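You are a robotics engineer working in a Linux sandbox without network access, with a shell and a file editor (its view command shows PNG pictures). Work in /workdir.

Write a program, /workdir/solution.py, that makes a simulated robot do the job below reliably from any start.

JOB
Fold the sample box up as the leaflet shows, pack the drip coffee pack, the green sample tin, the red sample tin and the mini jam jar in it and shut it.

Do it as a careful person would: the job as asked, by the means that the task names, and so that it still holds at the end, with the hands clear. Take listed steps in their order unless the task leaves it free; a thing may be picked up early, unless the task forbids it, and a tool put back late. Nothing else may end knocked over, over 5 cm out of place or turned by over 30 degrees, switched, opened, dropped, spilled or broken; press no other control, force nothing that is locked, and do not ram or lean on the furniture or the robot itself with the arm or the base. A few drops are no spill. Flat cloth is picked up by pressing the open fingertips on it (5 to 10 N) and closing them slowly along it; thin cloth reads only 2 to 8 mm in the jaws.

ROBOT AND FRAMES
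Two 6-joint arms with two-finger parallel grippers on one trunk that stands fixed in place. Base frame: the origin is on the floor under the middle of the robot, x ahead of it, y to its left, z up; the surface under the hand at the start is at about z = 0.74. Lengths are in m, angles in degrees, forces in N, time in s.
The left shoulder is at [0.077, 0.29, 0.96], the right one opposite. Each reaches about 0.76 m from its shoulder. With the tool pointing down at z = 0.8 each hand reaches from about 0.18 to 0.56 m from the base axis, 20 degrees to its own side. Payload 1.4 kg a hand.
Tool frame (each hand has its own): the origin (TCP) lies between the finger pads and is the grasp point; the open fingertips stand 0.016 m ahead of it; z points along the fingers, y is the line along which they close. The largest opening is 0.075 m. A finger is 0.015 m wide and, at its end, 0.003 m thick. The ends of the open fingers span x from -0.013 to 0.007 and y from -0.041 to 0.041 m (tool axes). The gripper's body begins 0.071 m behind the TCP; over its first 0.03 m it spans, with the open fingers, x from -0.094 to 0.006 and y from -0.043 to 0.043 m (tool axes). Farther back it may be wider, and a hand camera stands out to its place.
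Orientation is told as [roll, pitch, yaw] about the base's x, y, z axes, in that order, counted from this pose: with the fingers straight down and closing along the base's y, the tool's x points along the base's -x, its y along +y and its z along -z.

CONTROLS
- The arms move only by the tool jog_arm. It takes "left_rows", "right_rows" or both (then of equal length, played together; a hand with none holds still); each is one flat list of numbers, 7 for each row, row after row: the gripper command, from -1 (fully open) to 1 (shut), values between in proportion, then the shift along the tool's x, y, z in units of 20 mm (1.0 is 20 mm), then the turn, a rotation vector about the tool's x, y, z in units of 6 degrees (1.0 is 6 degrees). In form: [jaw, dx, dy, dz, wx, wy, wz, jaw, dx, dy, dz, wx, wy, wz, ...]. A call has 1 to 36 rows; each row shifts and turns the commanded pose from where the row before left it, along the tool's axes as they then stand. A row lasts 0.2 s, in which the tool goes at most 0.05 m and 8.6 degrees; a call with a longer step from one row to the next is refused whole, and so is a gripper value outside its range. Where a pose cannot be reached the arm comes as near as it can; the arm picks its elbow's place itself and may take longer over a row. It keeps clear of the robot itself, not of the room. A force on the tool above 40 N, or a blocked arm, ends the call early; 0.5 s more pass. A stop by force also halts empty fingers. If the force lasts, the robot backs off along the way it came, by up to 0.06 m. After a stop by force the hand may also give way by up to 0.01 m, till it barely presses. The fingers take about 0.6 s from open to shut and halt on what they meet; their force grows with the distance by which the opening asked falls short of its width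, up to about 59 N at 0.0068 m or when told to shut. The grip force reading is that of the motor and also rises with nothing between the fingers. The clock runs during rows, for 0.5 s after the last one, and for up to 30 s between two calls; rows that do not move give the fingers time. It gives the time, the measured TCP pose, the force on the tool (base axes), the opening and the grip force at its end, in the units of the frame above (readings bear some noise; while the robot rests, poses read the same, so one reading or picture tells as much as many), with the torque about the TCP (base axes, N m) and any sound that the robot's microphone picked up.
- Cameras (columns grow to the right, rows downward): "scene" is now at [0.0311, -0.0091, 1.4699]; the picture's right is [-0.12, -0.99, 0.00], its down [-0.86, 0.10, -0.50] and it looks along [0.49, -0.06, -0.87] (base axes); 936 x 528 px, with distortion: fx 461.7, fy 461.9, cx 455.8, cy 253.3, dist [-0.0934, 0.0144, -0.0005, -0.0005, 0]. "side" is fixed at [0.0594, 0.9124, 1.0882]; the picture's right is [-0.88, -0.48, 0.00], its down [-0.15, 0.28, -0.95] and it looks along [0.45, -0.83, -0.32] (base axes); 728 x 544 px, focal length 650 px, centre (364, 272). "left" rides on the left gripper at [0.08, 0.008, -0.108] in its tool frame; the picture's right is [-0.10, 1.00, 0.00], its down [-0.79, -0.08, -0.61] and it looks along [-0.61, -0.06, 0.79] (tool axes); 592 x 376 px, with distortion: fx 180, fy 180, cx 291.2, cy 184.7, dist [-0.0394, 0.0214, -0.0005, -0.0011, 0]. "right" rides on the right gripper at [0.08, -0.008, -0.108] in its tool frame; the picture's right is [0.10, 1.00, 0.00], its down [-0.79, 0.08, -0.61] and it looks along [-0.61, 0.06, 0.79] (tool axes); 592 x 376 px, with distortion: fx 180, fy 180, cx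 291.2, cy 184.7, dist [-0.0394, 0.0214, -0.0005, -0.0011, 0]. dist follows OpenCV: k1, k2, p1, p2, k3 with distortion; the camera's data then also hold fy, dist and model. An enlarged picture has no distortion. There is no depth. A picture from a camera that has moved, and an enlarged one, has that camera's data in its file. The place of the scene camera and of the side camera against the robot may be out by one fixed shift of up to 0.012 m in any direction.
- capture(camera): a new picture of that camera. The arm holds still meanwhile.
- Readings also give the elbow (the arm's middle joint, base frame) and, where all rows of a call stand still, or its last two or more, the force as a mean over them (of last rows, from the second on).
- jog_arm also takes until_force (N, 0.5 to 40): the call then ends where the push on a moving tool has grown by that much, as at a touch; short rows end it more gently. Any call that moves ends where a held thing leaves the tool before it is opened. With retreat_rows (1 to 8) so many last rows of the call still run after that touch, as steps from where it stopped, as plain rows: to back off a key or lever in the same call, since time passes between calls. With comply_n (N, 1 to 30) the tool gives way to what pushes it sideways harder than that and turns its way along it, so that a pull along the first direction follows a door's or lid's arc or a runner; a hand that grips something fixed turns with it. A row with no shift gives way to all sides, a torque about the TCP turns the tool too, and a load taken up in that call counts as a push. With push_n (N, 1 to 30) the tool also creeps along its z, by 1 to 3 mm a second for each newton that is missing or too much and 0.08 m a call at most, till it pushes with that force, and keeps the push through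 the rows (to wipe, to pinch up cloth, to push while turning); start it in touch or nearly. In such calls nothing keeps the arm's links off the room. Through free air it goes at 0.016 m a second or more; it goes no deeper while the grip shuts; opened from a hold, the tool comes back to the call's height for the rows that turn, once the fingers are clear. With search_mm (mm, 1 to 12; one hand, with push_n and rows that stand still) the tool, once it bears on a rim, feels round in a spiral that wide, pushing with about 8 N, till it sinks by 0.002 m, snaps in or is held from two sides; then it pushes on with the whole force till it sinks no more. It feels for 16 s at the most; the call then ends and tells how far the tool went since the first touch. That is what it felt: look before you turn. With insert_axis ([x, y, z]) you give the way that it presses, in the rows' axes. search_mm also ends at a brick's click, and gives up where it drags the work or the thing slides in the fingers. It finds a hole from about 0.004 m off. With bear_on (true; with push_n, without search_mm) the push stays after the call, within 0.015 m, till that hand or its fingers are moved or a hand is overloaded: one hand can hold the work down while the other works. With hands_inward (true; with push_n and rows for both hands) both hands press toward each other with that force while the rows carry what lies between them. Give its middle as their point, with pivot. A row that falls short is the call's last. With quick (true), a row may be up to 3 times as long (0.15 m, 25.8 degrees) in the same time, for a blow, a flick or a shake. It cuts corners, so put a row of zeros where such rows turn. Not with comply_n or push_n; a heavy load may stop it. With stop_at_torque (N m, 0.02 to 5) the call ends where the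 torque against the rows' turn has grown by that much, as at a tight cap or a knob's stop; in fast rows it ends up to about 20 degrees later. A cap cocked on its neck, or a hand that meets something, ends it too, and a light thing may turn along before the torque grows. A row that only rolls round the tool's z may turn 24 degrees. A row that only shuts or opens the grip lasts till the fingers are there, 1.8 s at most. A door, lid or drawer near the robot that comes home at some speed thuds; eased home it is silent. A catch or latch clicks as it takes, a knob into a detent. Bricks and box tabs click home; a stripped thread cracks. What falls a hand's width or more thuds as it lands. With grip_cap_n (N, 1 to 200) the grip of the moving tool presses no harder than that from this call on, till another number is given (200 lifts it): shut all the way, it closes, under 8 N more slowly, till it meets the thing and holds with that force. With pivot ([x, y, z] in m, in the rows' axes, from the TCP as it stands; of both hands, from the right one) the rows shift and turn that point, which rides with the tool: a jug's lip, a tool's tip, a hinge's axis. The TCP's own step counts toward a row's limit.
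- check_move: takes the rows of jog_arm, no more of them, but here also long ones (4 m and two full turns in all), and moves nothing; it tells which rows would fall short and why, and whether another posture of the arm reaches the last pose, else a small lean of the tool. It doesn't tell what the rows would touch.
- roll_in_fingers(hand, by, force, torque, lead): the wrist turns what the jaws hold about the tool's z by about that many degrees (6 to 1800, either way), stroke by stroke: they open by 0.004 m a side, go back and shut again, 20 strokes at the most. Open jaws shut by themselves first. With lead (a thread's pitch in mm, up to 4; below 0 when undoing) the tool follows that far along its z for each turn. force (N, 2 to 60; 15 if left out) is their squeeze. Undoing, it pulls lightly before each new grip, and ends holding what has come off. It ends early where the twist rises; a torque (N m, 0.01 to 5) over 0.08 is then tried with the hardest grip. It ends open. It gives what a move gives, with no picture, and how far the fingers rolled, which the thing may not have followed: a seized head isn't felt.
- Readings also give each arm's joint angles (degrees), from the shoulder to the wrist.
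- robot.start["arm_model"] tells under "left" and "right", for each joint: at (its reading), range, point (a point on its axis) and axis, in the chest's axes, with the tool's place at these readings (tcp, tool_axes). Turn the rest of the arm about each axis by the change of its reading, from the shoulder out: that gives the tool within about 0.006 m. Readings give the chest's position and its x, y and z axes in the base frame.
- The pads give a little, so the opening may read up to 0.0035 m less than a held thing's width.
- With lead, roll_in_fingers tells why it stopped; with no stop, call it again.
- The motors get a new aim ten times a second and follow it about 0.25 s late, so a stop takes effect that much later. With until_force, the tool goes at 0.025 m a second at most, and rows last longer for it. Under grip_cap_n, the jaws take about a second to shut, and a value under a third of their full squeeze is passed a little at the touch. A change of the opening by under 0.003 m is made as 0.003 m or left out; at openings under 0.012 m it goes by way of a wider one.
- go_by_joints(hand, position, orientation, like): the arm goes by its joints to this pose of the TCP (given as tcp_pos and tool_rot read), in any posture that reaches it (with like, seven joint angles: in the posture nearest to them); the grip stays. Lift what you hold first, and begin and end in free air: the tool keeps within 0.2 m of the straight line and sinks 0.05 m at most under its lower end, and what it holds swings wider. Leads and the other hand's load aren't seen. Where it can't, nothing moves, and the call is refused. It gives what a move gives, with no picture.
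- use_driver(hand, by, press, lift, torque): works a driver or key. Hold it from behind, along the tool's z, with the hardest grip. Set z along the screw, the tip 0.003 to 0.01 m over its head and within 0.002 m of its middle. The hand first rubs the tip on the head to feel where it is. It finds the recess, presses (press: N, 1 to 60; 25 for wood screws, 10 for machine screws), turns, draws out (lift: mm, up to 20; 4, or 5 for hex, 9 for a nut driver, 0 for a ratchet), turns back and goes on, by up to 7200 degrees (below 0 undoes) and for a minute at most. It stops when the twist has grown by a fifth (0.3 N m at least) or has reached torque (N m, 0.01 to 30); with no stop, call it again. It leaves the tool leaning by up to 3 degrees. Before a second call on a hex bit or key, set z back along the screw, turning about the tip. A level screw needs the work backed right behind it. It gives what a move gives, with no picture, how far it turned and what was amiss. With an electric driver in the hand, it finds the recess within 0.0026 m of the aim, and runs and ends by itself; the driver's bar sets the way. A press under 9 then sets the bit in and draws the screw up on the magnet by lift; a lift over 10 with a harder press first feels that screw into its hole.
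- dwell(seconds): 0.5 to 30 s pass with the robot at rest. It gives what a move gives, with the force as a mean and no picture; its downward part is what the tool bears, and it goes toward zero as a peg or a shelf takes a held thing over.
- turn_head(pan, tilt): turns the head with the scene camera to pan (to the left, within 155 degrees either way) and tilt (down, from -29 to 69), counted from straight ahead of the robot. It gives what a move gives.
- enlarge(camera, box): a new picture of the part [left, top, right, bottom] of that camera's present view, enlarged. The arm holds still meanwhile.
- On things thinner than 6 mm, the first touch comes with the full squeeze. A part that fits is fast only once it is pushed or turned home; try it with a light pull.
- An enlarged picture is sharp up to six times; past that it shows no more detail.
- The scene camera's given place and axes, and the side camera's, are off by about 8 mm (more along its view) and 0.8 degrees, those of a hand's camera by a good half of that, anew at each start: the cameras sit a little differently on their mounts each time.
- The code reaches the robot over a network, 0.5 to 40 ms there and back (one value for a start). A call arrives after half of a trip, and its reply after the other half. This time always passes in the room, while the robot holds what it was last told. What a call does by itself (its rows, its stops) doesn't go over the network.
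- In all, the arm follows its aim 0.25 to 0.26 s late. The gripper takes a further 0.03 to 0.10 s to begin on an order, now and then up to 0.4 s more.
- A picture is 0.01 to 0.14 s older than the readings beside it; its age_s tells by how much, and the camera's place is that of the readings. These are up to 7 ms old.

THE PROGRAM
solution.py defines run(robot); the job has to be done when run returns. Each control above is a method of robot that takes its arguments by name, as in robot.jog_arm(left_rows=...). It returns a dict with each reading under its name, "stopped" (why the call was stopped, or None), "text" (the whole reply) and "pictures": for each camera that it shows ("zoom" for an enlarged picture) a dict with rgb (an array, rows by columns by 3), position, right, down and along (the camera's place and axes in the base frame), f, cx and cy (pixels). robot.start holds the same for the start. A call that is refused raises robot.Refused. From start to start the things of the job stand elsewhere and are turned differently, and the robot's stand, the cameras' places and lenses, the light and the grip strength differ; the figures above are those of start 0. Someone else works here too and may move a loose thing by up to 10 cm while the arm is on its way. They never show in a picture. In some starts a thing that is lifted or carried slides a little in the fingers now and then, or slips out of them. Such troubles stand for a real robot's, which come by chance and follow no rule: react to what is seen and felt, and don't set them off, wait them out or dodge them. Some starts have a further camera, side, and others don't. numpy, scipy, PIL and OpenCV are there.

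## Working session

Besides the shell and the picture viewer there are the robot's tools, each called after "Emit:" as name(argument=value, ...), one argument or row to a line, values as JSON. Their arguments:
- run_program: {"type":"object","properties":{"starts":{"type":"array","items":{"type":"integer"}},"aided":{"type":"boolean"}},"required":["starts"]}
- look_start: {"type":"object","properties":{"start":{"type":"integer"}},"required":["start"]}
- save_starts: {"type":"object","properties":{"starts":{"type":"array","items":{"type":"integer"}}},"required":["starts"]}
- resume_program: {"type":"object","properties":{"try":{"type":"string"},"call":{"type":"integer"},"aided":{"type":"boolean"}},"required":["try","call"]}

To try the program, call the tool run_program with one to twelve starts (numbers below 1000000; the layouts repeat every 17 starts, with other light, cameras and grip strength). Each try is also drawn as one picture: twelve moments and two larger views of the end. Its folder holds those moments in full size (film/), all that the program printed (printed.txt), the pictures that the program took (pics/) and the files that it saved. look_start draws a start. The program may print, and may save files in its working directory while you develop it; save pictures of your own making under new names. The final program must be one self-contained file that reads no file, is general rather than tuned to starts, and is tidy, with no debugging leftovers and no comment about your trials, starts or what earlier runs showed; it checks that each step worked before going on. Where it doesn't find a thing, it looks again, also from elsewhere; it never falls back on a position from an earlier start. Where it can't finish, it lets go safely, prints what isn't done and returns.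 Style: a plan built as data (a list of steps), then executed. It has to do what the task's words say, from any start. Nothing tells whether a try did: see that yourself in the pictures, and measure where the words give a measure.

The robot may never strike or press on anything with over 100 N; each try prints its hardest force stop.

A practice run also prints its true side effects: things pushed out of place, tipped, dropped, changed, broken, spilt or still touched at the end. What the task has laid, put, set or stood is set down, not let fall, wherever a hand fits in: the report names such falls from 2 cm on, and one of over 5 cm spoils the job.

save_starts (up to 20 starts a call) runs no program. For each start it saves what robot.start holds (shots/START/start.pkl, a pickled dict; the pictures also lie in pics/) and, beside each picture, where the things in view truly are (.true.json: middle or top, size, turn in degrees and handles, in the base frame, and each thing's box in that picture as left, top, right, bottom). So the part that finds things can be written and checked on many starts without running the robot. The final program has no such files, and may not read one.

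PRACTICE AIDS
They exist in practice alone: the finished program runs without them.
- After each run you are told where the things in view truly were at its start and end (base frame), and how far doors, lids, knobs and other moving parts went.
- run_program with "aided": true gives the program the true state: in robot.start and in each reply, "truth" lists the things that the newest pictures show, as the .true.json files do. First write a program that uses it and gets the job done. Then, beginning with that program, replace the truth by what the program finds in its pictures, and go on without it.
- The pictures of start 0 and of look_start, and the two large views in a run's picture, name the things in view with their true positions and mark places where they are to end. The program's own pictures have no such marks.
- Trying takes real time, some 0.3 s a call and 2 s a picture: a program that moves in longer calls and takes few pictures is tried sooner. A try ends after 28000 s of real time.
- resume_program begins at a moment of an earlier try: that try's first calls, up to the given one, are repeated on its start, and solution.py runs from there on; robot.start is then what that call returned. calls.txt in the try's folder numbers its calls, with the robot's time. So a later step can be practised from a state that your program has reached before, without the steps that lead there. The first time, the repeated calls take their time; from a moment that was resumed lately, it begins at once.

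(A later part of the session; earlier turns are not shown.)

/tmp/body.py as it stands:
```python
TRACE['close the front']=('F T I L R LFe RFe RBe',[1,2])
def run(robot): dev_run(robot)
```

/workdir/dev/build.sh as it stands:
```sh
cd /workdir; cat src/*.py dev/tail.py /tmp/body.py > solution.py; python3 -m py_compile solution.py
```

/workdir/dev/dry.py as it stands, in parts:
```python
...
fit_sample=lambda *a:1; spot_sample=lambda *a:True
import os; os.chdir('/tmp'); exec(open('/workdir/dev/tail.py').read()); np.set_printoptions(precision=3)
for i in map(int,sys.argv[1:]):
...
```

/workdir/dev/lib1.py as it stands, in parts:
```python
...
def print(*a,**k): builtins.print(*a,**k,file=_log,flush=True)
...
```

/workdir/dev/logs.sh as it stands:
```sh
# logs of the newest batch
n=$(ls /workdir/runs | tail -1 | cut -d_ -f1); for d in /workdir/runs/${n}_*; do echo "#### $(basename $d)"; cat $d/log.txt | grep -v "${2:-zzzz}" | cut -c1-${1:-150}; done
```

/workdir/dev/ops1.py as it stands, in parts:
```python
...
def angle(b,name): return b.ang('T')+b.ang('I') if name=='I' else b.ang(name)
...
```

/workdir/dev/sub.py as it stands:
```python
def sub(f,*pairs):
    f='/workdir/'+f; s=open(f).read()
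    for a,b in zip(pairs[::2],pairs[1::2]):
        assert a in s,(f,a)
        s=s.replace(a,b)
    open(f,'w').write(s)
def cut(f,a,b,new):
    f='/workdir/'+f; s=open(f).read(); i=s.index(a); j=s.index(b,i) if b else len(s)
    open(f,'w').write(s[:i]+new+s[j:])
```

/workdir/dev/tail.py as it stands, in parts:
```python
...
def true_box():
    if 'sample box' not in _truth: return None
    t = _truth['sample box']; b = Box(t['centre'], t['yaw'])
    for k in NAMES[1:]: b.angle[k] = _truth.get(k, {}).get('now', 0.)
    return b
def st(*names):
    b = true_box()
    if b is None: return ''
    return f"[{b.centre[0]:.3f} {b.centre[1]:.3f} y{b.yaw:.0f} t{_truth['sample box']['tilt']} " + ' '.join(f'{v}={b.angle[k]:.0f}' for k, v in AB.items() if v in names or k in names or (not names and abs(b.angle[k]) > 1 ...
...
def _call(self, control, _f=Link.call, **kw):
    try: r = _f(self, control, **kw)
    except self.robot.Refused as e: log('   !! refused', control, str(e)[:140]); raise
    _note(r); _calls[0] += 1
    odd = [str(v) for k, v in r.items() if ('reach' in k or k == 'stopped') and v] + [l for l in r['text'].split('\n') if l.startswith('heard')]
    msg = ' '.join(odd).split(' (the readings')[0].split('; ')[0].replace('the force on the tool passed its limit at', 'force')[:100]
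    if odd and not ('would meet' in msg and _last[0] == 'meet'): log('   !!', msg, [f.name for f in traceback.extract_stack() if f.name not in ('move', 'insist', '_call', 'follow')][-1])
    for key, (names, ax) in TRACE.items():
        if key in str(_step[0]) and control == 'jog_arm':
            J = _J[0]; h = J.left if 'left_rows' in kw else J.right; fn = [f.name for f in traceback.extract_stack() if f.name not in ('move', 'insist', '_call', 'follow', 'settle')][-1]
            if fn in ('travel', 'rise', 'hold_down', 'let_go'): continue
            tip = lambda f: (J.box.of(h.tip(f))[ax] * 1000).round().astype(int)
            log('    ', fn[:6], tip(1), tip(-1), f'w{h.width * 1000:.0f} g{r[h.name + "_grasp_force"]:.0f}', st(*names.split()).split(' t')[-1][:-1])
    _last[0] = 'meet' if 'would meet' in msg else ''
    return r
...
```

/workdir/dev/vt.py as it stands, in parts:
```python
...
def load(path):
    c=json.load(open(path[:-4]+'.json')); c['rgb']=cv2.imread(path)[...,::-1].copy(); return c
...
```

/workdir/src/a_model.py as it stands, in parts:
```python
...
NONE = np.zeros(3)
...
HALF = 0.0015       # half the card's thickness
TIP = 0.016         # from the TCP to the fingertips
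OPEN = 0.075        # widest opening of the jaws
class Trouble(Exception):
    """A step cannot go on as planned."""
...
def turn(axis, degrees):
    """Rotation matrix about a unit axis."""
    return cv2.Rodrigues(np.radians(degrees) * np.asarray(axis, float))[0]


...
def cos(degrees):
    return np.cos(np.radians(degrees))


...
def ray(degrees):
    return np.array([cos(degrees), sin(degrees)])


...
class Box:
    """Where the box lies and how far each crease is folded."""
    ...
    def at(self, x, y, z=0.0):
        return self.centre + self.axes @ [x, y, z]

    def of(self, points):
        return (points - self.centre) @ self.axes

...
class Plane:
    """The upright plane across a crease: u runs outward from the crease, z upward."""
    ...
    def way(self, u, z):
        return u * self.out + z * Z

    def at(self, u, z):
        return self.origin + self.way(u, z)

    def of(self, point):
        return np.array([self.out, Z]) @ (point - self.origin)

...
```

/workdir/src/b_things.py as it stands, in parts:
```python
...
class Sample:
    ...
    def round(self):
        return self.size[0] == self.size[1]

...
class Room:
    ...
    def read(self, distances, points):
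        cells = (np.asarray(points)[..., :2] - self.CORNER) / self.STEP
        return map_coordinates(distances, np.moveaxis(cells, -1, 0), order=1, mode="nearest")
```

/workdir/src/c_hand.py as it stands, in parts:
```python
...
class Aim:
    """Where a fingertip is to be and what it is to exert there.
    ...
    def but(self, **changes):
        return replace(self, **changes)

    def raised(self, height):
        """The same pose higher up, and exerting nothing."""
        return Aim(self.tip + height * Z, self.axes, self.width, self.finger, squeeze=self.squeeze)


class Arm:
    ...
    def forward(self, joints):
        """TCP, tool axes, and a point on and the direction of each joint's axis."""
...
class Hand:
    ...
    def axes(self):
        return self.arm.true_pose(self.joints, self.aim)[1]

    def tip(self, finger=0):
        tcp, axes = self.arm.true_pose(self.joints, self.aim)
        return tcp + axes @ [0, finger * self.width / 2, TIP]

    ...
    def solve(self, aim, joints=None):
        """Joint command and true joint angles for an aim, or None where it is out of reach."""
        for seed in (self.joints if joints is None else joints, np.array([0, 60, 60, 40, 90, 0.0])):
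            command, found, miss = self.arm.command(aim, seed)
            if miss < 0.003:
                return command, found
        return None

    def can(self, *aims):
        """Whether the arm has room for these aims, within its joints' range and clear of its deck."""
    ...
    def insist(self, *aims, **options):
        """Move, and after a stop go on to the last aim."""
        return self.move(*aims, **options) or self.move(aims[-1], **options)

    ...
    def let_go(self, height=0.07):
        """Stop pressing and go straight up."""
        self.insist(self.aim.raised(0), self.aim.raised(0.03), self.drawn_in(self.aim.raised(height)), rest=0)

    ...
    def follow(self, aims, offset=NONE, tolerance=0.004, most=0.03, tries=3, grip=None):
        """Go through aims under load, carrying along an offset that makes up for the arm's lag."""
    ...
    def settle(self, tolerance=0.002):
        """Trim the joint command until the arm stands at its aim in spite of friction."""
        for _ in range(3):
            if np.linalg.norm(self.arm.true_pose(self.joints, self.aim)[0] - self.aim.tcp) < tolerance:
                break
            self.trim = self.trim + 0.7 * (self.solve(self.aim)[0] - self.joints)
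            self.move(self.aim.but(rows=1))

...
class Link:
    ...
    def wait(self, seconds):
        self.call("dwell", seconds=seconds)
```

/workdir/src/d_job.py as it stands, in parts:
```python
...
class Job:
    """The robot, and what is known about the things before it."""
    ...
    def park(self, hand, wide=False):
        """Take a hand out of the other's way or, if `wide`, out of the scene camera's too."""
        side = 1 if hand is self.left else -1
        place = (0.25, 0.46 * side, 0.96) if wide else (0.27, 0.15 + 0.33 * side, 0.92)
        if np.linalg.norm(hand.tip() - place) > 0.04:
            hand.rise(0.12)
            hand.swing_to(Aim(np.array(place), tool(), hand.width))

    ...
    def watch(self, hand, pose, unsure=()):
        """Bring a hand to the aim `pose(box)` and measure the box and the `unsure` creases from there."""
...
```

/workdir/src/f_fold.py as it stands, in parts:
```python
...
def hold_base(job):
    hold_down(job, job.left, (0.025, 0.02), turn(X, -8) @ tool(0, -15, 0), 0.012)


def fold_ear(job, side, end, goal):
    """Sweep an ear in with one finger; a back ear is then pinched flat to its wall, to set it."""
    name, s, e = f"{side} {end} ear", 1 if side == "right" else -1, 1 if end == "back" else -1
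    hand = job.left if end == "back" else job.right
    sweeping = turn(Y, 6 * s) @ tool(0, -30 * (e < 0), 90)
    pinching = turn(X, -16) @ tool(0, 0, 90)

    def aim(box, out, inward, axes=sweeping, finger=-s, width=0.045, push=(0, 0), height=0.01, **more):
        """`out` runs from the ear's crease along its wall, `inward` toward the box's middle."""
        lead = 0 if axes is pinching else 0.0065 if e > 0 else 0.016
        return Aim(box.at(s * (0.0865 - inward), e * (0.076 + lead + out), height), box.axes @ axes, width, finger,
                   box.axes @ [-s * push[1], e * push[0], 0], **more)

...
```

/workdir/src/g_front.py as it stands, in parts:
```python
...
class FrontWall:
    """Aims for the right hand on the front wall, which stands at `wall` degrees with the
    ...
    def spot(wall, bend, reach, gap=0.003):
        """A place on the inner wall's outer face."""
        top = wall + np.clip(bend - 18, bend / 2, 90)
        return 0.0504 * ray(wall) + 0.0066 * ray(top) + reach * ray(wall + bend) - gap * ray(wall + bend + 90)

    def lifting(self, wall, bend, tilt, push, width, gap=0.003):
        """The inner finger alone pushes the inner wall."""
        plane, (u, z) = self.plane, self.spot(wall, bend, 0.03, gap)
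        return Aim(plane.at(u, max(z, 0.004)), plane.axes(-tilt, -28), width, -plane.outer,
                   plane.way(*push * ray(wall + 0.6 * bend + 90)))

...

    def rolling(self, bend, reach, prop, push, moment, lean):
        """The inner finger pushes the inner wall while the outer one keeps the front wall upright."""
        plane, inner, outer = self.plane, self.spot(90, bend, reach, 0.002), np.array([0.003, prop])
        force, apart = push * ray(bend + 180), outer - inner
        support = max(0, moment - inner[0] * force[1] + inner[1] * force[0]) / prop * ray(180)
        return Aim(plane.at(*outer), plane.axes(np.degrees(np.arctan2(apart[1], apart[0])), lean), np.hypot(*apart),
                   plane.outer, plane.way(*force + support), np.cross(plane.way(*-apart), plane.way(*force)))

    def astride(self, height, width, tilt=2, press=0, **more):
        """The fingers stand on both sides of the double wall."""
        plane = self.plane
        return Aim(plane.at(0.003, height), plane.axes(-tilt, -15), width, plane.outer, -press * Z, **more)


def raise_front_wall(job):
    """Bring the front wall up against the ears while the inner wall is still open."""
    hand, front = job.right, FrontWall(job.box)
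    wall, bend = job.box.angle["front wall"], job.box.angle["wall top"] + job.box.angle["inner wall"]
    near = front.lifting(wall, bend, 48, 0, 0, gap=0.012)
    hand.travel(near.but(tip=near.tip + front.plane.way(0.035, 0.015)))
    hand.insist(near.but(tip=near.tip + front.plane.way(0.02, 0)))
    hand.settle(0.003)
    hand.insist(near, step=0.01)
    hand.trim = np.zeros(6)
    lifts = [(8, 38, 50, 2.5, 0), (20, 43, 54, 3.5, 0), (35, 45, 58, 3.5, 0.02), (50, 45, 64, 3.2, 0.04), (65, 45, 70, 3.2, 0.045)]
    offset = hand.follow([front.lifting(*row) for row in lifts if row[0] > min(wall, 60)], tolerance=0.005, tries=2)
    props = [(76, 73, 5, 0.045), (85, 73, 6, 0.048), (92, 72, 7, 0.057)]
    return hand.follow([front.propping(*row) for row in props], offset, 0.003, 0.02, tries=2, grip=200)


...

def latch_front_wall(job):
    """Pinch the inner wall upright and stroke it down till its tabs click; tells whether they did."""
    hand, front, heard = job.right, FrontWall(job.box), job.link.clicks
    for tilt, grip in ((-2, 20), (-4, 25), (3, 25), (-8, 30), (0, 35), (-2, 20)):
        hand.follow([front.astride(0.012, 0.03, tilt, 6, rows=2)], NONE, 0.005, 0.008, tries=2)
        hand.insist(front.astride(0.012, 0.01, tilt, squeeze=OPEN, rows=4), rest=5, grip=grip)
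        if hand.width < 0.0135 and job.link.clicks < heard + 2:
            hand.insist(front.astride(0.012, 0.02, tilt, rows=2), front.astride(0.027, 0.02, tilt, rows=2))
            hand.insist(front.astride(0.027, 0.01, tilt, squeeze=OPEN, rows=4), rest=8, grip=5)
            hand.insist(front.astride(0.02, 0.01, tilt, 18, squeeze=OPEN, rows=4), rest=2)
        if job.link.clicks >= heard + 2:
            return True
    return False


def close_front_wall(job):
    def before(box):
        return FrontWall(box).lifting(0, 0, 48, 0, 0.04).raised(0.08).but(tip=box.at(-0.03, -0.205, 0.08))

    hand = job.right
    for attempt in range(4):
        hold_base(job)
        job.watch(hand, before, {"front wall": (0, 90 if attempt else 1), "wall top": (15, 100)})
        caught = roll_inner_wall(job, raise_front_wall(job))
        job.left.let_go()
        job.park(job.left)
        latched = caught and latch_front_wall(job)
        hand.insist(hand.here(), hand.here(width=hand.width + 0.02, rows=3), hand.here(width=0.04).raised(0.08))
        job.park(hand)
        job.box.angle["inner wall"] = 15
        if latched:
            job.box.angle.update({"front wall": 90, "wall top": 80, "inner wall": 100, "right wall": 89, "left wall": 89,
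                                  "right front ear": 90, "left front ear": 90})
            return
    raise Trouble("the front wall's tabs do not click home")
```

Emit:
resume_program(
  try="097_start3",
  call=353,
  aided=true,
)

```text
start 3: the program ran to its end; ended at 660 s after 178 calls; force stops 1, the hardest at 40 N; side effects: none; picture: runs/098_start3/film.png
truly, at the start (base frame, m): sample box middle [0.406, 0.128, 0.741], turned 39.0 degrees; drip coffee pack middle [0.535, -0.156, 0.754], turned 20.0 degrees; sample box inside top [0.405, 0.13, 0.743], turned 39.0 degrees; sample tin middle [0.346, -0.12, 0.754], turned -13.0 degrees; sample tin middle [0.267, -0.307, 0.754], turned 89.0 degrees; mini jam jar middle [0.428, -0.258, 0.757], turned -130.0 degrees; sample box left side middle [0.319, 0.059, 0.741], turned to 0.0 degrees (shut 90.0, open 0.0); sample box left back ear middle [0.254, 0.14, 0.741], turned to 0.0 degrees (shut 90.0, open 0.0); sample box left front ear middle [0.385, -0.023, 0.741], turned to -0.0 degrees (shut 90.0, open 0.0); sample box back wall middle [0.341, 0.21, 0.741], turned to -0.0 degrees (shut 90.0, open 0.0); sample box left lid wing middle [0.198, 0.226, 0.741], turned to 0.0 degrees (shut 90.0, open 0.0); sample box front wall middle [0.471, 0.047, 0.741], turned to -0.0 degrees (shut 90.0, open 0.0); sample box wall top middle [0.489, 0.025, 0.741], turned to -0.0 degrees (shut 90.0, open 0.0); sample box inner wall middle [0.507, 0.003, 0.741], turned to 0.0 degrees (shut 90.0, open 0.0); sample box lid middle [0.279, 0.287, 0.741], turned to 0.0 degrees (shut 90.0, open 0.0); sample box right side middle [0.493, 0.198, 0.741], turned to 0.0 degrees (shut 90.0, open 0.0)
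truly, at the end (base frame, m): sample box middle [0.412, 0.204, 0.742], turned -3.0 degrees; drip coffee pack middle [0.53, -0.261, 0.754], turned -1.0 degrees; sample box inside top [0.412, 0.206, 0.743], turned -3.0 degrees; sample tin middle [0.345, -0.242, 0.755], turned -13.0 degrees; sample tin middle [0.267, -0.307, 0.754], turned 89.0 degrees; mini jam jar middle [0.428, -0.258, 0.757], turned -130.0 degrees; sample box left lid wing middle [0.323, 0.416, 0.742], turned to 0.1 degrees (shut 90.0, open 0.0); sample box left back ear middle [0.352, 0.282, 0.772], turned to 92.5 degrees (shut 90.0, open 0.0); sample box lid middle [0.423, 0.407, 0.741], turned to 0.0 degrees (shut 90.0, open 0.0); sample box lid flap middle [0.429, 0.501, 0.742], turned to 0.0 degrees (shut 90.0, open 0.0); sample box back wall middle [0.418, 0.308, 0.741], turned to -0.0 degrees (shut 90.0, open 0.0); sample box left side middle [0.321, 0.209, 0.766], turned to 78.2 degrees (shut 90.0, open 0.0); sample box inner wall middle [0.407, 0.103, 0.811], turned to 4.5 degrees (shut 90.0, open 0.0); sample box wall top middle [0.406, 0.095, 0.785], turned to 49.3 degrees (shut 90.0, open 0.0); sample box left front ear middle [0.344, 0.126, 0.772], turned to 78.5 degrees (shut 90.0, open 0.0); sample box right back ear middle [0.482, 0.274, 0.773], turned to 94.2 degrees (shut 90.0, open 0.0)
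truly, parts that move: sample box left side turns from 90 (shut) to 0 (open) degrees: 0 at the start, 0 to 134.9 on the way, 78.2 at the end; sample box left back ear turns from 90 (shut) to 0 (open) degrees: 0 at the start, -1.3 to 159.8 on the way, 92.5 at the end; sample box left front ear turns from 90 (shut) to 0 (open) degrees: -0 at the start, -1.3 to 129.8 on the way, 78.5 at the end; sample box back wall turns from 90 (shut) to 0 (open) degrees: -0 at the start, -0.2 to 0.1 on the way, -0 at the end; sample box left lid wing turns from 90 (shut) to 0 (open) degrees: 0 at the start, 0 to 0.1 on the way, 0.1 at the end; sample box front wall turns from 90 (shut) to 0 (open) degrees: -0 at the start, -0.8 to 94.7 on the way, 52.3 at the end; sample box wall top turns from 90 (shut) to 0 (open) degrees: -0 at the start, -0.2 to 92.5 on the way, 49.3 at the end; sample box inner wall turns from 90 (shut) to 0 (open) degrees: 0 at the start, -3.2 to 15.8 on the way, 4.5 at the end
```

```bash
cd /workdir; sh dev/logs.sh 125 | head -60
```

```text
#### 098_start3
464 resumed /workdir/runs/097_start3/steps.pkl close the front wall 0.1
464 == 12 close the front wall (call 353, real 381) [0.409 0.158 y1 t0 L=75 R=74 LFe=75 RFe=74 LBe=93 RBe=95 T=30]
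466   fit [-0.7  0.3] 0 err [-3.3  0.4] -0.2  (0.1s)
472   fit [-0.2  0.7] -0 err [-3.5  3. ] -0.2 F=1/0 T=25/30 (0.5s)
475      raise_ [-188    8] [-191    5] w4 g0 0 L=75 R=74 LFe=75 RFe=74 RBe=95 F=0 T=30 I=-1
476      raise_ [-169    6] [-169    6] w0 g30 0 L=75 R=74 LFe=75 RFe=74 RBe=95 F=0 T=30 I=-1
478      raise_ [-153   37] [-153   37] w0 g30 0 L=75 R=74 LFe=75 RFe=74 RBe=95 F=9 T=44 I=2
478      raise_ [-155   36] [-155   36] w0 g30 0 L=75 R=74 LFe=75 RFe=74 RBe=95 F=9 T=44 I=2
479      raise_ [-147   49] [-147   49] w0 g30 0 L=75 R=74 LFe=75 RFe=74 RBe=95 F=12 T=53 I=5
480      raise_ [-134   66] [-144   48] w20 g0 0 L=75 R=74 LFe=75 RFe=74 RBe=95 F=15 T=66 I=8
482      raise_ [-121   65] [-138   29] w40 g1 0 L=75 R=74 LFe=75 RFe=74 RBe=95 F=8 T=59 I=6
482      raise_ [-117   68] [-135   32] w40 g1 0 L=75 R=74 LFe=75 RFe=74 RBe=95 F=10 T=63 I=6
483      raise_ [-103   66] [-121   25] w45 g1 0 L=75 R=74 LFe=75 RFe=74 RBe=95 F=18 T=53 I=2
484      raise_ [-93  71] [-111   30] w45 g1 0 L=75 R=74 LFe=75 RFe=74 RBe=95 F=22 T=51 I=2
486      raise_ [-59 112] [-72  68] w45 g1 0 L=72 R=70 LFe=84 RFe=83 RBe=95 F=73 T=32 I=2
486      raise_ [-70 112] [-80  69] w45 g0 0 L=72 R=70 LFe=81 RFe=80 RBe=95 F=66 T=35 I=2
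488      raise_ [-69 108] [-79  62] w48 g0 0 L=72 R=70 LFe=81 RFe=80 RBe=95 F=67 T=38 I=2
488      raise_ [-69 106] [-79  59] w48 g0 0 L=72 R=70 LFe=81 RFe=80 RBe=95 F=67 T=38 I=2
490      raise_ [-61 115] [-73  60] w57 g0 0 L=72 R=70 LFe=84 RFe=83 RBe=95 F=74 T=38 I=2
490      raise_ [-61 115] [-73  60] w57 g0 0 L=72 R=70 LFe=84 RFe=83 RBe=95 F=74 T=38 I=2
492      roll_i [-39 110] [-68  61] w57 g0 0 L=72 R=70 LFe=86 RFe=86 RBe=95 F=80 T=38 I=2
493      roll_i [-32  92] [-73  53] w57 g0 0 L=72 R=70 LFe=85 RFe=85 RBe=95 F=78 T=41 I=3
494      roll_i [-58  27] [-108    8] w54 g0 0 L=72 R=70 LFe=64 RFe=74 RBe=95 F=34 T=31 I=1
495      roll_i [-57  25] [-107   19] w51 g0 0 L=72 R=70 LFe=64 RFe=74 RBe=95 F=37 T=31 I=1
496      roll_i [-65  17] [-111   20] w47 g0 0 L=72 R=70 LFe=66 RFe=74 RBe=95 F=40 T=34 I=2
497      roll_i [-62  13] [-104   14] w42 g1 0 L=72 R=70 LFe=67 RFe=74 RBe=95 F=34 T=46 I=5
498      roll_i [-64  13] [-100   13] w37 g3 0 L=72 R=70 LFe=67 RFe=74 RBe=95 F=32 T=50 I=5
499      roll_i [-64  13] [-101   13] w37 g3 0 L=72 R=70 LFe=67 RFe=74 RBe=95 F=33 T=50 I=5
501    !! row 6 (row 6: the arm would meet the other arm let_go
505      latch_ [-60  16] [-90  17] w30 g4 0 L=72 R=70 LFe=67 RFe=74 RBe=95 F=39 T=48 I=3
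506      latch_ [-59  16] [-89  18] w30 g4 0 L=72 R=70 LFe=67 RFe=74 RBe=95 F=40 T=47 I=2
509      latch_ [-62  27] [-78  27] w16 g14 0 L=65 R=70 LFe=72 RFe=75 RBe=95 F=56 T=33 I=-2
510      latch_ [-53  17] [-83  19] w30 g2 0 L=64 R=69 LFe=71 RFe=74 RBe=95 F=40 T=46 I=4
510      latch_ [-53  16] [-83  18] w30 g3 0 L=64 R=69 LFe=71 RFe=74 RBe=95 F=40 T=46 I=4
513      latch_ [-54  33] [-65  33] w11 g20 0 L=60 R=69 LFe=76 RFe=80 RBe=95 F=66 T=24 I=-3
514      latch_ [-59  28] [-78  29] w19 g1 0 L=63 R=69 LFe=70 RFe=74 RBe=95 F=53 T=36 I=1
517      latch_ [-60  29] [-76  30] w15 g3 0 L=63 R=69 LFe=72 RFe=75 RBe=95 F=58 T=33 I=1
520      latch_ [-61  23] [-83  23] w22 g8 0 L=63 R=69 LFe=71 RFe=74 RBe=95 F=46 T=43 I=1
521      latch_ [-58  16] [-88  15] w29 g7 0 L=63 R=69 LFe=70 RFe=74 RBe=95 F=32 T=52 I=2
522      latch_ [-57  16] [-86  15] w29 g5 0 L=63 R=69 LFe=70 RFe=74 RBe=95 F=33 T=51 I=2
524      latch_ [-58  31] [-68  30] w10 g22 0 L=60 R=69 LFe=73 RFe=77 RBe=95 F=62 T=23 I=-2
526      latch_ [-60  26] [-80  25] w20 g0 0 L=64 R=69 LFe=70 RFe=74 RBe=95 F=44 T=36 I=2
529      latch_ [-63  32] [-75  31] w12 g6 0 L=64 R=69 LFe=71 RFe=74 RBe=95 F=54 T=33 I=1
530      latch_ [-63  23] [-81  22] w19 g12 0 L=64 R=69 LFe=71 RFe=74 RBe=95 F=40 T=44 I=1
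532      latch_ [-62  15] [-91  19] w30 g1 0 L=73 R=69 LFe=72 RFe=74 RBe=95 F=20 T=66 I=9
532      latch_ [-60  16] [-90  21] w30 g0 0 L=73 R=69 LFe=73 RFe=74 RBe=95 F=21 T=66 I=9
535      latch_ [-73  33] [-81  34] w8 g36 0 L=73 R=69 LFe=73 RFe=74 RBe=94 F=39 T=64 I=2
536      latch_ [-64  29] [-84  32] w20 g0 0 L=73 R=69 LFe=73 RFe=74 RBe=94 F=38 T=49 I=4
540      latch_ [-67  34] [-79  35] w12 g10 0 L=73 R=69 LFe=73 RFe=74 RBe=94 F=42 T=56 I=2
541    !! stopped in row 5 (right hand): force 40 N latch_front_wall
541      latch_ [-83  12] [-85  13] w2 g32 1 L=73 R=69 LFe=73 RFe=74 RBe=94 F=2 T=91 I=7
543      latch_ [-81   8] [-84   9] w3 g7 1 L=73 R=69 LFe=73 RFe=74 RBe=94 F=1 T=92 I=7
544      latch_ [-77   8] [-107   10] w30 g0 1 L=73 R=69 LFe=73 RFe=74 RBe=94 F=1 T=63 I=3
545      latch_ [-66   8] [-96  10] w30 g0 1 L=73 R=69 LFe=73 RFe=74 RBe=94 F=1 T=62 I=3
547      latch_ [-69  13] [-71  13] w2 g34 0 L=73 R=69 LFe=73 RFe=74 RBe=94 F=6 T=80 I=4
549      latch_ [-62  20] [-82  20] w20 g0 0 L=73 R=69 LFe=73 RFe=74 RBe=94 F=13 T=55 I=2
552      latch_ [-71  23] [-74  23] w3 g8 0 L=73 R=69 LFe=73 RFe=74 RBe=94 F=18 T=68 I=2
553      latch_ [-76   8] [-79   8] w3 g8 0 L=73 R=69 LFe=73 RFe=74 RBe=94 F=0 T=85 I=6
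554      latch_ [-73   8] [-102   11] w30 g0 0 L=73 R=69 LFe=73 RFe=74 RBe=94 F=0 T=63 I=3
```

```bash
cd /workdir; cat > dev/kin.py <<'EOF'
# kinematics sandbox: J with uncalibrated arms
import sys,glob,pickle
for f in sorted(glob.glob('/workdir/src/*.py')): exec(compile(open(f).read(),f,'exec'))
np.set_printoptions(precision=1,suppress=True,linewidth=200)
class R:
    def __init__(s,i): s.start=pickle.load(open(f'/workdir/shots/{i}/start.pkl','rb'))
J=Job(R(12))
def comp(hand,aim,box):
    C=[]
    for d in box.axes.T:
        a=aim.but(force=d,torque=NONE); s=hand.solve(a); s0=hand.solve(aim.raised(0))
        if s is None: return None
        t=lambda q:(lambda p,A,*_:p+A@[0,aim.finger*aim.width/2,TIP])(*hand.arm.forward(q))
        C.append((t(s[0])-t(s0[0]))@box.axes*1000)
    return np.array(C)
EOF
cat > /tmp/k.py <<'EOF'
exec(open('/workdir/dev/kin.py').read())
b=Box((0.41,0.15),0); pl=Plane(b,'front wall',-0.03); h=J.right
print(h.arm.range.T)
for tilt,u,z in((48,0.085,0.005),(55,.038,.02),(70,0.004,0.043),(45,0.004,0.043),(20,.004,.043),(0,.004,.043)):
  for lean in (-28,-14,0,10):
    a=Aim(pl.at(u,z),pl.axes(-tilt,lean),0.0 if tilt>47 and z<.03 else 0.05,pl.outer); C=comp(h,a,b)
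    print(tilt,lean,h.can(a),None if C is None else (h.solve(a)[0].round(),'Fy',C[1],'Fz',C[2]))
EOF
python3 /tmp/k.py
```

```text
[[-148.  -88.    2.  -88.    2. -118.]
 [ 173.  118.  175.   88.  178.  118.]]
48 -28 True (array([ 29.,  41., 139., -51.,  70.,  51.]), 'Fy', array([-0.4,  3.9,  3.4]), 'Fz', array([3.6, 3.3, 6.3]))
48 -14 True (array([ 25.,  41., 126., -28.,  56.,  43.]), 'Fy', array([-0.1,  3.4,  2.9]), 'Fz', array([2.5, 2.8, 5.1]))
48 0 True (array([ 22.,  47., 110.,  -0.,  46.,  32.]), 'Fy', array([0.1, 3.2, 2.5]), 'Fz', array([1.2, 2.4, 4.6]))
48 10 True (array([22., 54., 94., 21., 42., 22.]), 'Fy', array([0.3, 3.2, 2.2]), 'Fz', array([0.5, 2.1, 4.7]))
55 -28 True (array([ 34.,  44., 135., -58.,  70.,  60.]), 'Fy', array([-0.8,  3.6,  3.6]), 'Fz', array([3.3, 3.4, 7.5]))
55 -14 True (array([ 29.,  44., 124., -37.,  55.,  52.]), 'Fy', array([-0.3,  3.1,  3. ]), 'Fz', array([2.3, 2.9, 6.1]))
55 0 True (array([ 27.,  49., 109., -11.,  43.,  41.]), 'Fy', array([-0. ,  2.8,  2.4]), 'Fz', array([1.2, 2.3, 5.4]))
55 10 True (array([26., 55., 93., 11., 36., 30.]), 'Fy', array([0. , 2.8, 2.1]), 'Fz', array([0.5, 2. , 5.4]))
70 -28 True (array([ 37.,  47., 133., -72.,  67.,  73.]), 'Fy', array([-1.3,  3.1,  3.2]), 'Fz', array([2.8, 3. , 8.6]))
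70 -14 True (array([ 32.,  47., 124., -57.,  50.,  68.]), 'Fy', array([-0.7,  2.5,  2.6]), 'Fz', array([2.2, 2.4, 6.8]))
70 0 True (array([ 29.,  50., 111., -36.,  35.,  59.]), 'Fy', array([-0.2,  2.3,  1.9]), 'Fz', array([1.1, 1.8, 5.6]))
70 10 True (array([ 28.,  54.,  98., -14.,  26.,  47.]), 'Fy', array([-0. ,  2.2,  1.5]), 'Fz', array([0.4, 1.4, 5.5]))
45 -28 True (array([ 43.,  33., 123., -29.,  82.,  59.]), 'Fy', array([-0.2,  5.6,  4.8]), 'Fz', array([3.8, 4.6, 7.6]))
45 -14 True (array([ 38.,  37., 112., -12.,  67.,  53.]), 'Fy', array([0.2, 4.9, 4.1]), 'Fz', array([2.9, 3.9, 6.2]))
45 0 True (array([35., 45., 96.,  9., 54., 45.]), 'Fy', array([0.4, 4.4, 3.3]), 'Fz', array([1.5, 3.1, 5.4]))
45 10 True (array([34., 53., 80., 27., 47., 37.]), 'Fy', array([0.4, 4.2, 2.7]), 'Fz', array([0.5, 2.5, 5.2]))
20 -28 True (array([ 50.,  37., 101.,   8., 100.,  52.]), 'Fy', array([0.7, 8.3, 4.2]), 'Fz', array([3.4, 3.8, 5.3]))
20 -14 True (array([46., 43., 87., 25., 87., 49.]), 'Fy', array([1. , 7.7, 3.5]), 'Fz', array([2.4, 3.2, 4.5]))
20 0 True (array([42., 53., 68., 44., 75., 44.]), 'Fy', array([1. , 7. , 2.6]), 'Fz', array([0.9, 2.4, 4.1]))
20 10 True (array([40., 65., 48., 61., 68., 39.]), 'Fy', array([0.7, 6.4, 2. ]), 'Fz', array([-0.2,  1.8,  4.2]))
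0 -28 True (array([ 55.,  50.,  75.,  37., 113.,  52.]), 'Fy', array([0.8, 9. , 2. ]), 'Fz', array([2.5, 1.7, 4.1]))
0 -14 True (array([ 51.,  59.,  56.,  55., 101.,  50.]), 'Fy', array([1. , 8.5, 1.4]), 'Fz', array([1.4, 1.2, 3.7]))
0 0 False None
0 10 False None
```

```bash
cd /workdir; cat > /tmp/e.py <<'EOF'
exec(open('/workdir/dev/sub.py').read())
cut('src/g_front.py','    def lifting(','    def rolling(','''    def pinching(self, wall, bend, pull=0, width=0.003, squeeze=OPEN, **more):
        """The inner wall lies between the fingers, on the outer one."""
        plane = self.plane
        return Aim(plane.at(*self.spot(wall, bend, 0.025, HALF)), plane.axes(wall + bend - 90, -15), width, plane.outer,
                   plane.way(*pull * ray(wall + bend / 2 + 90)), squeeze=squeeze, **more)

    def propping(self, wall, tilt, push, width, gap=0.004):
        """The outer finger pushes the front wall."""
        plane = self.plane
        return Aim(plane.at(*0.04 * ray(wall) - gap * ray(wall + 90)), plane.axes(-tilt, -10), width, plane.outer,
                   plane.way(*push * ray(wall + 90)))

''')
cut('src/g_front.py','def raise_front_wall(','def latch_front_wall(','''def look_at_front_wall(job):
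    job.watch(job.right, lambda box: FrontWall(box).pinching(0, 42, width=0.05, squeeze=0).but(tip=box.at(-0.03, -0.215, 0.06)),
              {"front wall": (0, 95), "wall top": (10, 100)})
    return job.box.angle["front wall"], job.box.angle["wall top"] + job.box.angle["inner wall"]


def crease_front_wall(job):
    """Pull the front wall up by the inner wall, till it stays high enough for a finger to get at it."""
    hand = job.right
    for _ in range(5):
        wall, bend = look_at_front_wall(job)
        if wall > 24:
            return wall
        front = FrontWall(job.box)
        u, z = front.spot(wall, bend, 0.047, HALF) - 0.024 * ray(42)
        under = front.pinching(0, 42, width=0.05, squeeze=0).but(tip=front.plane.at(u, max(z, 0.003)))
        hand.insist(under.but(tip=under.tip + front.plane.way(0.035, 0.003)))
        hand.settle(0.003)
        hand.insist(under, step=0.012)
        hand.trim = np.zeros(6)
        hand.insist(front.pinching(wall + 3, 39, 1, 0.02, 0, rows=3), front.pinching(wall + 3, 39, 1, rows=3), rest=5, grip=15)
        hand.follow([front.pinching(*row, 3) for row in ((25, 33), (45, 24), (66, 18))], tolerance=0.006, tries=2)
        job.link.wait(3)
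        free = front.pinching(36, 27, 0, 0.025, 0, rows=3)
        hand.insist(front.pinching(50, 22, 1.5), front.pinching(36, 27), free, free.but(tip=free.tip - 0.045 * free.axes[:, 2]), rest=0)
    raise Trouble("the front wall does not come up")


def raise_front_wall(job, wall):
    """Push the front wall up against the ears while the inner wall is still open."""
    hand, front = job.right, FrontWall(job.box)
    near = front.propping(wall, np.interp(wall, (30, 75), (52, 68)), 0, 0, 0.014)
    hand.insist(near.but(tip=near.tip - 0.05 * near.axes[:, 2]), near)
    hand.settle(0.003)
    hand.trim = np.zeros(6)
    props = [(50, 58, 2, 0), (65, 64, 4, 0), (79, 69, 5.5, 0), (89, 70, 6.5, 0), (92, 70, 7, 0.06)]
    return hand.follow([front.propping(*row) for row in props if row[0] > min(wall, 85)], NONE, 0.003, 0.02, tries=2, grip=200)


def roll_inner_wall(job, offset):
    """Roll the inner wall over the ears; tells whether it went down behind them."""
    hand, front = job.right, FrontWall(job.box)
    rolls = [(45, 0.04, 0.04, 1.5, 0.3, -10), (62, 0.04, 0.04, 3, 0.3, -10), (78, 0.04, 0.04, 4.5, 0.3, -12),
             (92, 0.039, 0.04, 7, 0.3, -15), (105, 0.038, 0.038, 9, 0.3, -15), (120, 0.036, 0.03, 10, 0.28, -15)]
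    hand.follow([front.rolling(*row) for row in rolls], offset, 0.004, 0.015, tries=1)
    hand.follow([front.astride(0.022, 0.036, 4, 10)], NONE, 0.005, 0.008, tries=2)
    u, z = front.plane.of(hand.tip(front.plane.outer))
    return u < 0.013 and z < 0.035


''')
cut('src/g_front.py','    def before(box)','        job.left.let_go()','''    hand = job.right
    for _ in range(4):
        hold_base(job)
        caught = roll_inner_wall(job, raise_front_wall(job, crease_front_wall(job)))
''')
sub('src/g_front.py','        if hand.width < 0.0135 and','        if hand.width < 0.0075:\n            break\n        if hand.width < 0.0135 and',"""job.box.angle["inner wall"] = 15""","""job.box.angle["inner wall"] = 8""")
EOF
python3 /tmp/e.py; python3 dev/dry.py 3 2>&1 | tail; sh dev/build.sh
```

```text
3 [0.41  0.147] 39 [ 0.34 -0.26] [ 0.53 -0.28] [ 0.267 -0.307] [ 0.428 -0.258]
3 [0.408 0.145] -1 [ 0.34 -0.26] [ 0.53 -0.28] [ 0.267 -0.307] [ 0.428 -0.258]
  t=440
```

Emit:
resume_program(
  try="097_start3",
  call=353,
  aided=true,
)

```text
start 3: the program ran to its end; ended at 674 s after 206 calls; force stops 0; side effects: none; picture: runs/099_start3/film.png
truly, at the start (base frame, m): sample box middle [0.406, 0.128, 0.741], turned 39.0 degrees; drip coffee pack middle [0.535, -0.156, 0.754], turned 20.0 degrees; sample box inside top [0.405, 0.13, 0.743], turned 39.0 degrees; sample tin middle [0.346, -0.12, 0.754], turned -13.0 degrees; sample tin middle [0.267, -0.307, 0.754], turned 89.0 degrees; mini jam jar middle [0.428, -0.258, 0.757], turned -130.0 degrees; sample box left side middle [0.319, 0.059, 0.741], turned to 0.0 degrees (shut 90.0, open 0.0); sample box left back ear middle [0.254, 0.14, 0.741], turned to 0.0 degrees (shut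 90.0, open 0.0); sample box left front ear middle [0.385, -0.023, 0.741], turned to -0.0 degrees (shut 90.0, open 0.0); sample box back wall middle [0.341, 0.21, 0.741], turned to -0.0 degrees (shut 90.0, open 0.0); sample box left lid wing middle [0.198, 0.226, 0.741], turned to 0.0 degrees (shut 90.0, open 0.0); sample box front wall middle [0.471, 0.047, 0.741], turned to -0.0 degrees (shut 90.0, open 0.0); sample box wall top middle [0.489, 0.025, 0.741], turned to -0.0 degrees (shut 90.0, open 0.0); sample box inner wall middle [0.507, 0.003, 0.741], turned to 0.0 degrees (shut 90.0, open 0.0); sample box lid middle [0.279, 0.287, 0.741], turned to 0.0 degrees (shut 90.0, open 0.0); sample box right side middle [0.493, 0.198, 0.741], turned to 0.0 degrees (shut 90.0, open 0.0)
truly, at the end (base frame, m): sample box middle [0.41, 0.187, 0.741], turned -3.0 degrees; drip coffee pack middle [0.53, -0.261, 0.754], turned -1.0 degrees; sample box inside top [0.411, 0.188, 0.743], turned -3.0 degrees; sample tin middle [0.345, -0.242, 0.755], turned -13.0 degrees; sample tin middle [0.267, -0.307, 0.754], turned 89.0 degrees; mini jam jar middle [0.428, -0.258, 0.757], turned -130.0 degrees; sample box left lid wing middle [0.318, 0.397, 0.742], turned to 0.1 degrees (shut 90.0, open 0.0); sample box lid flap middle [0.424, 0.484, 0.742], turned to 0.0 degrees (shut 90.0, open 0.0); sample box lid middle [0.419, 0.39, 0.741], turned to 0.0 degrees (shut 90.0, open 0.0); sample box left back ear middle [0.35, 0.264, 0.772], turned to 92.8 degrees (shut 90.0, open 0.0); sample box back wall middle [0.415, 0.291, 0.741], turned to -0.0 degrees (shut 90.0, open 0.0); sample box wall top middle [0.406, 0.078, 0.785], turned to 35.9 degrees (shut 90.0, open 0.0); sample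 box inner wall middle [0.406, 0.091, 0.809], turned to 32.7 degrees (shut 90.0, open 0.0); sample box right lid wing middle [0.521, 0.388, 0.742], turned to 0.2 degrees (shut 90.0, open 0.0); sample box left side middle [0.319, 0.191, 0.766], turned to 78.2 degrees (shut 90.0, open 0.0); sample box left front ear middle [0.343, 0.108, 0.772], turned to 78.8 degrees (shut 90.0, open 0.0)
truly, parts that move: sample box left side turns from 90 (shut) to 0 (open) degrees: 0 at the start, 0 to 85.7 on the way, 78.2 at the end; sample box left back ear turns from 90 (shut) to 0 (open) degrees: 0 at the start, 0 to 93.4 on the way, 92.8 at the end; sample box left front ear turns from 90 (shut) to 0 (open) degrees: -0 at the start, -0 to 118.9 on the way, 78.8 at the end; sample box back wall turns from 90 (shut) to 0 (open) degrees: -0 at the start, -0.1 to 0.1 on the way, -0 at the end; sample box left lid wing turns from 90 (shut) to 0 (open) degrees: 0 at the start, 0 to 0.1 on the way, 0.1 at the end; sample box front wall turns from 90 (shut) to 0 (open) degrees: -0 at the start, -0 to 93.5 on the way, 53.2 at the end; sample box wall top turns from 90 (shut) to 0 (open) degrees: -0 at the start, -0 to 65.5 on the way, 35.9 at the end; sample box inner wall turns from 90 (shut) to 0 (open) degrees: 0 at the start, -2.5 to 62.2 on the way, 32.7 at the end
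```

```bash
cd /workdir; sh dev/logs.sh 125 | head -60
```

```text
#### 099_start3
464 resumed /workdir/runs/098_start3/steps.pkl close the front wall 0.0
464 == 12 close the front wall (call 353, real 0) [0.409 0.158 y1 t0 L=75 R=74 LFe=75 RFe=74 LBe=93 RBe=95 T=30]
466   fit [-0.4  0.8] 0 err [-3.   0.8] -0.2  (0.1s)
472   fit [-1.6  2. ] -0 err [-4.6  4.8] -0.4 F=1/0 T=25/30 (0.8s)
474      crease [-163   48] [-196   11] w50 g0 0 L=75 R=74 LFe=75 RFe=74 RBe=95 F=0 T=30 I=-1
475      crease [-162   47] [-195    9] w50 g0 0 L=75 R=74 LFe=75 RFe=74 RBe=95 F=0 T=30 I=-1
476      crease [-129   42] [-162    5] w50 g0 0 L=75 R=74 LFe=75 RFe=74 RBe=95 F=0 T=30 I=-1
479      crease [-147   32] [-152   27] w7 g0 0 L=75 R=74 LFe=75 RFe=74 RBe=95 F=5 T=41 I=2
480      crease [-143   43] [-145   42] w2 g24 0 L=75 R=74 LFe=75 RFe=74 RBe=95 F=17 T=40 I=1
482      crease [-126   66] [-129   65] w2 g24 0 L=75 R=74 LFe=75 RFe=74 RBe=95 F=44 T=28 I=-2
483      crease [-106   78] [-108   78] w2 g24 0 L=73 R=72 LFe=78 RFe=78 RBe=95 F=60 T=27 I=-2
489      crease [-133  104] [-156   93] w26 g0 0 L=73 R=72 LFe=75 RFe=74 RBe=95 F=31 T=33 I=-0
491   fit [-0.2 -1.1] -0 err [-4.8  2.7] 0.3 F=32/31 T=29/33 (0.8s)
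493      raise_ [-121   32] [-137    9] w28 g0 0 L=73 R=72 LFe=75 RFe=74 RBe=95 F=32 T=44 I=1
495      raise_ [-115    4] [-115    4] w0 g11 0 L=73 R=72 LFe=75 RFe=74 RBe=95 F=29 T=36 I=1
496      raise_ [-117    5] [-117    5] w0 g10 0 L=73 R=72 LFe=75 RFe=74 RBe=95 F=29 T=36 I=1
496      raise_ [-120    6] [-120    6] w0 g11 0 L=73 R=72 LFe=75 RFe=74 RBe=95 F=29 T=36 I=1
497      raise_ [-106   29] [-106   29] w0 g10 0 L=73 R=72 LFe=75 RFe=74 RBe=95 F=41 T=35 I=1
498      raise_ [-97  39] [-97  39] w0 g10 0 L=72 R=70 LFe=77 RFe=76 RBe=95 F=58 T=35 I=1
499      raise_ [-97  39] [-97  39] w0 g11 0 L=72 R=70 LFe=77 RFe=76 RBe=95 F=58 T=35 I=1
500      raise_ [-92  36] [-92  36] w0 g11 0 L=72 R=70 LFe=78 RFe=77 RBe=95 F=61 T=35 I=1
500      raise_ [-92  36] [-92  36] w0 g11 0 L=72 R=70 LFe=78 RFe=77 RBe=95 F=61 T=35 I=1
501      raise_ [-83  39] [-83  39] w0 g10 0 L=72 R=69 LFe=83 RFe=83 RBe=95 F=73 T=35 I=1
502      raise_ [-58  96] [-78  39] w60 g1 0 L=72 R=69 LFe=86 RFe=86 RBe=95 F=80 T=36 I=2
503      raise_ [-59  97] [-79  40] w60 g1 0 L=72 R=69 LFe=86 RFe=85 RBe=95 F=79 T=36 I=2
504      roll_i [-49  90] [-80  43] w56 g0 0 L=72 R=69 LFe=88 RFe=89 RBe=95 F=80 T=47 I=4
505      roll_i [-38  81] [-79  42] w56 g1 0 L=73 R=70 LFe=97 RFe=99 RBe=95 F=82 T=58 I=7
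506      roll_i [-31  73] [-77  45] w54 g1 0 L=76 R=74 LFe=107 RFe=111 RBe=95 F=87 T=62 I=10
508      roll_i [-26  64] [-73  47] w50 g2 0 L=82 R=80 LFe=118 RFe=123 RBe=95 F=93 T=66 I=12
508      roll_i [-26  63] [-73  53] w47 g2 0 L=82 R=81 LFe=118 RFe=124 RBe=95 F=93 T=65 I=15
510      roll_i [-28  62] [-70  53] w44 g6 0 L=82 R=81 LFe=118 RFe=124 RBe=95 F=93 T=64 I=18
511      roll_i [-31  60] [-67  54] w36 g2 0 L=83 R=82 LFe=118 RFe=124 RBe=95 F=93 T=61 I=23
511      roll_i [-32  59] [-67  54] w36 g2 0 L=83 R=82 LFe=119 RFe=124 RBe=95 F=93 T=62 I=23
513    !! row 6 (row 6: the arm would meet the other arm let_go
519      close_ [-34 129] [-73 123] w40 g0 0 L=78 R=75 LFe=79 RFe=76 RBe=95 F=52 T=36 I=10
523   fit [ 5.6 78.4] -4 err [-1.2 18.2] -0.5 F=38/52 L=71/78 (0.6s)
525   fit [  2.1 -10.3] -0 err [0.9 7.9] -0.8 F=43/52 L=70/78 (0.1s)
528   fit [-4.3 -5.3] -0 err [-3.4  2.6] -0.8  (0.1s)
529      steer_ [ 1 31] [ 1 31] w40 g0 0 L=78 R=75 LFe=79 RFe=76 RBe=95 F=52 T=36 I=10
533      steer_ [ 2 28] [ 2 28] w2 g18 0 L=78 R=89 LFe=77 RFe=87 RBe=95 F=50 T=36 I=10
535      steer_ [-54  31] [-54  31] w2 g18 1 L=78 R=89 LFe=77 RFe=86 RBe=95 F=50 T=36 I=10
537      steer_ [-53  62] [-56  62] w39 g0 0 L=78 R=75 LFe=77 RFe=75 RBe=95 F=50 T=36 I=10
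538   fit [1.2 1.8] -0 err [-1.8  0.8] -0.2  (0.1s)
541   fit [-1.2  3.2] -0 err [-3.  4.] -0.2  (0.1s)
547   fit [-0.2 -0.2] 0 err [-3.3  3.9] -0.2 F=51/50 T=40/36 (0.9s)
550      raise_ [-118   23] [-118   23] w0 g38 0 L=78 R=75 LFe=77 RFe=75 RBe=95 F=50 T=36 I=10
550      raise_ [-115   22] [-115   22] w0 g39 0 L=78 R=75 LFe=77 RFe=75 RBe=95 F=50 T=36 I=10
551      raise_ [-95  44] [-95  44] w0 g39 0 L=75 R=71 LFe=84 RFe=83 RBe=95 F=73 T=36 I=10
552      raise_ [-94  42] [-94  42] w0 g38 0 L=75 R=71 LFe=84 RFe=83 RBe=95 F=73 T=36 I=10
553      raise_ [-91  35] [-91  35] w0 g38 0 L=75 R=71 LFe=85 RFe=84 RBe=95 F=75 T=36 I=10
554      raise_ [-90  36] [-90  36] w0 g38 0 L=75 R=71 LFe=85 RFe=84 RBe=95 F=76 T=36 I=10
554      raise_ [-86  40] [-86  40] w0 g39 0 L=74 R=71 LFe=87 RFe=87 RBe=95 F=82 T=35 I=10
555      raise_ [-63  88] [-82  32] w60 g0 0 L=75 R=71 LFe=89 RFe=91 RBe=95 F=85 T=34 I=9
556      raise_ [-62  96] [-82  39] w60 g1 0 L=75 R=71 LFe=92 RFe=94 RBe=95 F=87 T=33 I=9
557      roll_i [-49  88] [-80  41] w56 g0 0 L=75 R=71 LFe=98 RFe=100 RBe=95 F=90 T=35 I=9
558      roll_i [-40  78] [-81  41] w56 g0 0 L=77 R=73 LFe=104 RFe=108 RBe=95 F=92 T=46 I=13
559      roll_i [-35  71] [-82  45] w53 g1 0 L=79 R=76 LFe=109 RFe=114 RBe=95 F=94 T=51 I=17
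561      roll_i [-33  65] [-81  49] w50 g1 0 L=81 R=80 LFe=111 RFe=117 RBe=95 F=93 T=54 I=25
562      roll_i [-34  59] [-80  52] w48 g1 0 L=82 R=82 LFe=112 RFe=118 RBe=95 F=93 T=52 I=35
```

```bash
cd /workdir; cat > /tmp/e.py <<'EOF'
exec(open('/workdir/dev/sub.py').read())
cut('src/g_front.py','    def rolling(','    def astride(','''    def rolling(self, bend, reach, tilt, push, prop):
        """The inner finger pushes the inner wall while the outer one props the front wall."""
        plane, inner = self.plane, self.spot(89, bend, reach, 0.002)
        width = (0.004 - inner[0]) / cos(tilt)
        support = plane.way(-prop, 0)
        return Aim(plane.at(*inner), plane.axes(-tilt, -12), width, -plane.outer, plane.way(*push * ray(bend + 180)) + support,
                   np.cross(plane.way(*width * ray(-tilt)), support))

''')
cut('src/g_front.py','    rolls = [','    hand.follow([front.astride(0.022','''    rolls = [(45, 0.04, 57, 1.5, 3.5), (62, 0.04, 46, 3, 2), (78, 0.04, 37, 5, 1), (92, 0.038, 28, 9, 1),
             (105, 0.037, 20, 12, 1), (118, 0.035, 12, 12, 2)]
    hand.follow([front.rolling(*row) for row in rolls], offset, 0.005, 0.025, tries=2)
''')
sub('src/g_front.py',"""    hand.insist(near.but(tip=near.tip - 0.05 * near.axes[:, 2]), near)
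""","""    hand.insist(near.but(tip=near.tip - 0.07 * near.axes[:, 2], rows=4), near)
""","(89, 70, 6.5, 0), (92, 70, 7, 0.06)","(89, 70, 6, 0), (90, 70, 6, 0.06)",
"""        job.left.let_go()
        job.park(job.left)
""","""        release_base(job)
""")
sub('src/f_fold.py','''def fold_ear(''','''def release_base(job):
    """Take the left hand away backward, since the right one may be close by."""
    hand = job.left
    away = hand.aim.raised(0.075).but(axes=turn(job.box.axes[:, 0], -17) @ hand.aim.axes)
    hand.insist(hand.aim.raised(0), hand.aim.raised(0.02), away.but(tip=away.tip + 0.02 * job.box.axes[:, 1]), rest=0)
    job.park(hand)


def fold_ear(''')
sub('dev/tail.py',"""st(*names.split()).split(' t')[-1][:-1])""","""((true_box().centre - J.box.centre)[:2] * 1000).round().astype(int) if _truth else '', st(*names.split()).split(' t')[-1][:-1])""")
EOF
python3 /tmp/e.py; python3 dev/dry.py 3 2>&1 | tail; sed -i 's/ RBe//' /tmp/body.py; sh dev/build.sh
```

```text
3 [0.41  0.147] 39 [ 0.34 -0.26] [ 0.53 -0.28] [ 0.267 -0.307] [ 0.428 -0.258]
3 [0.408 0.145] -1 [ 0.34 -0.26] [ 0.53 -0.28] [ 0.267 -0.307] [ 0.428 -0.258]
  t=441
```

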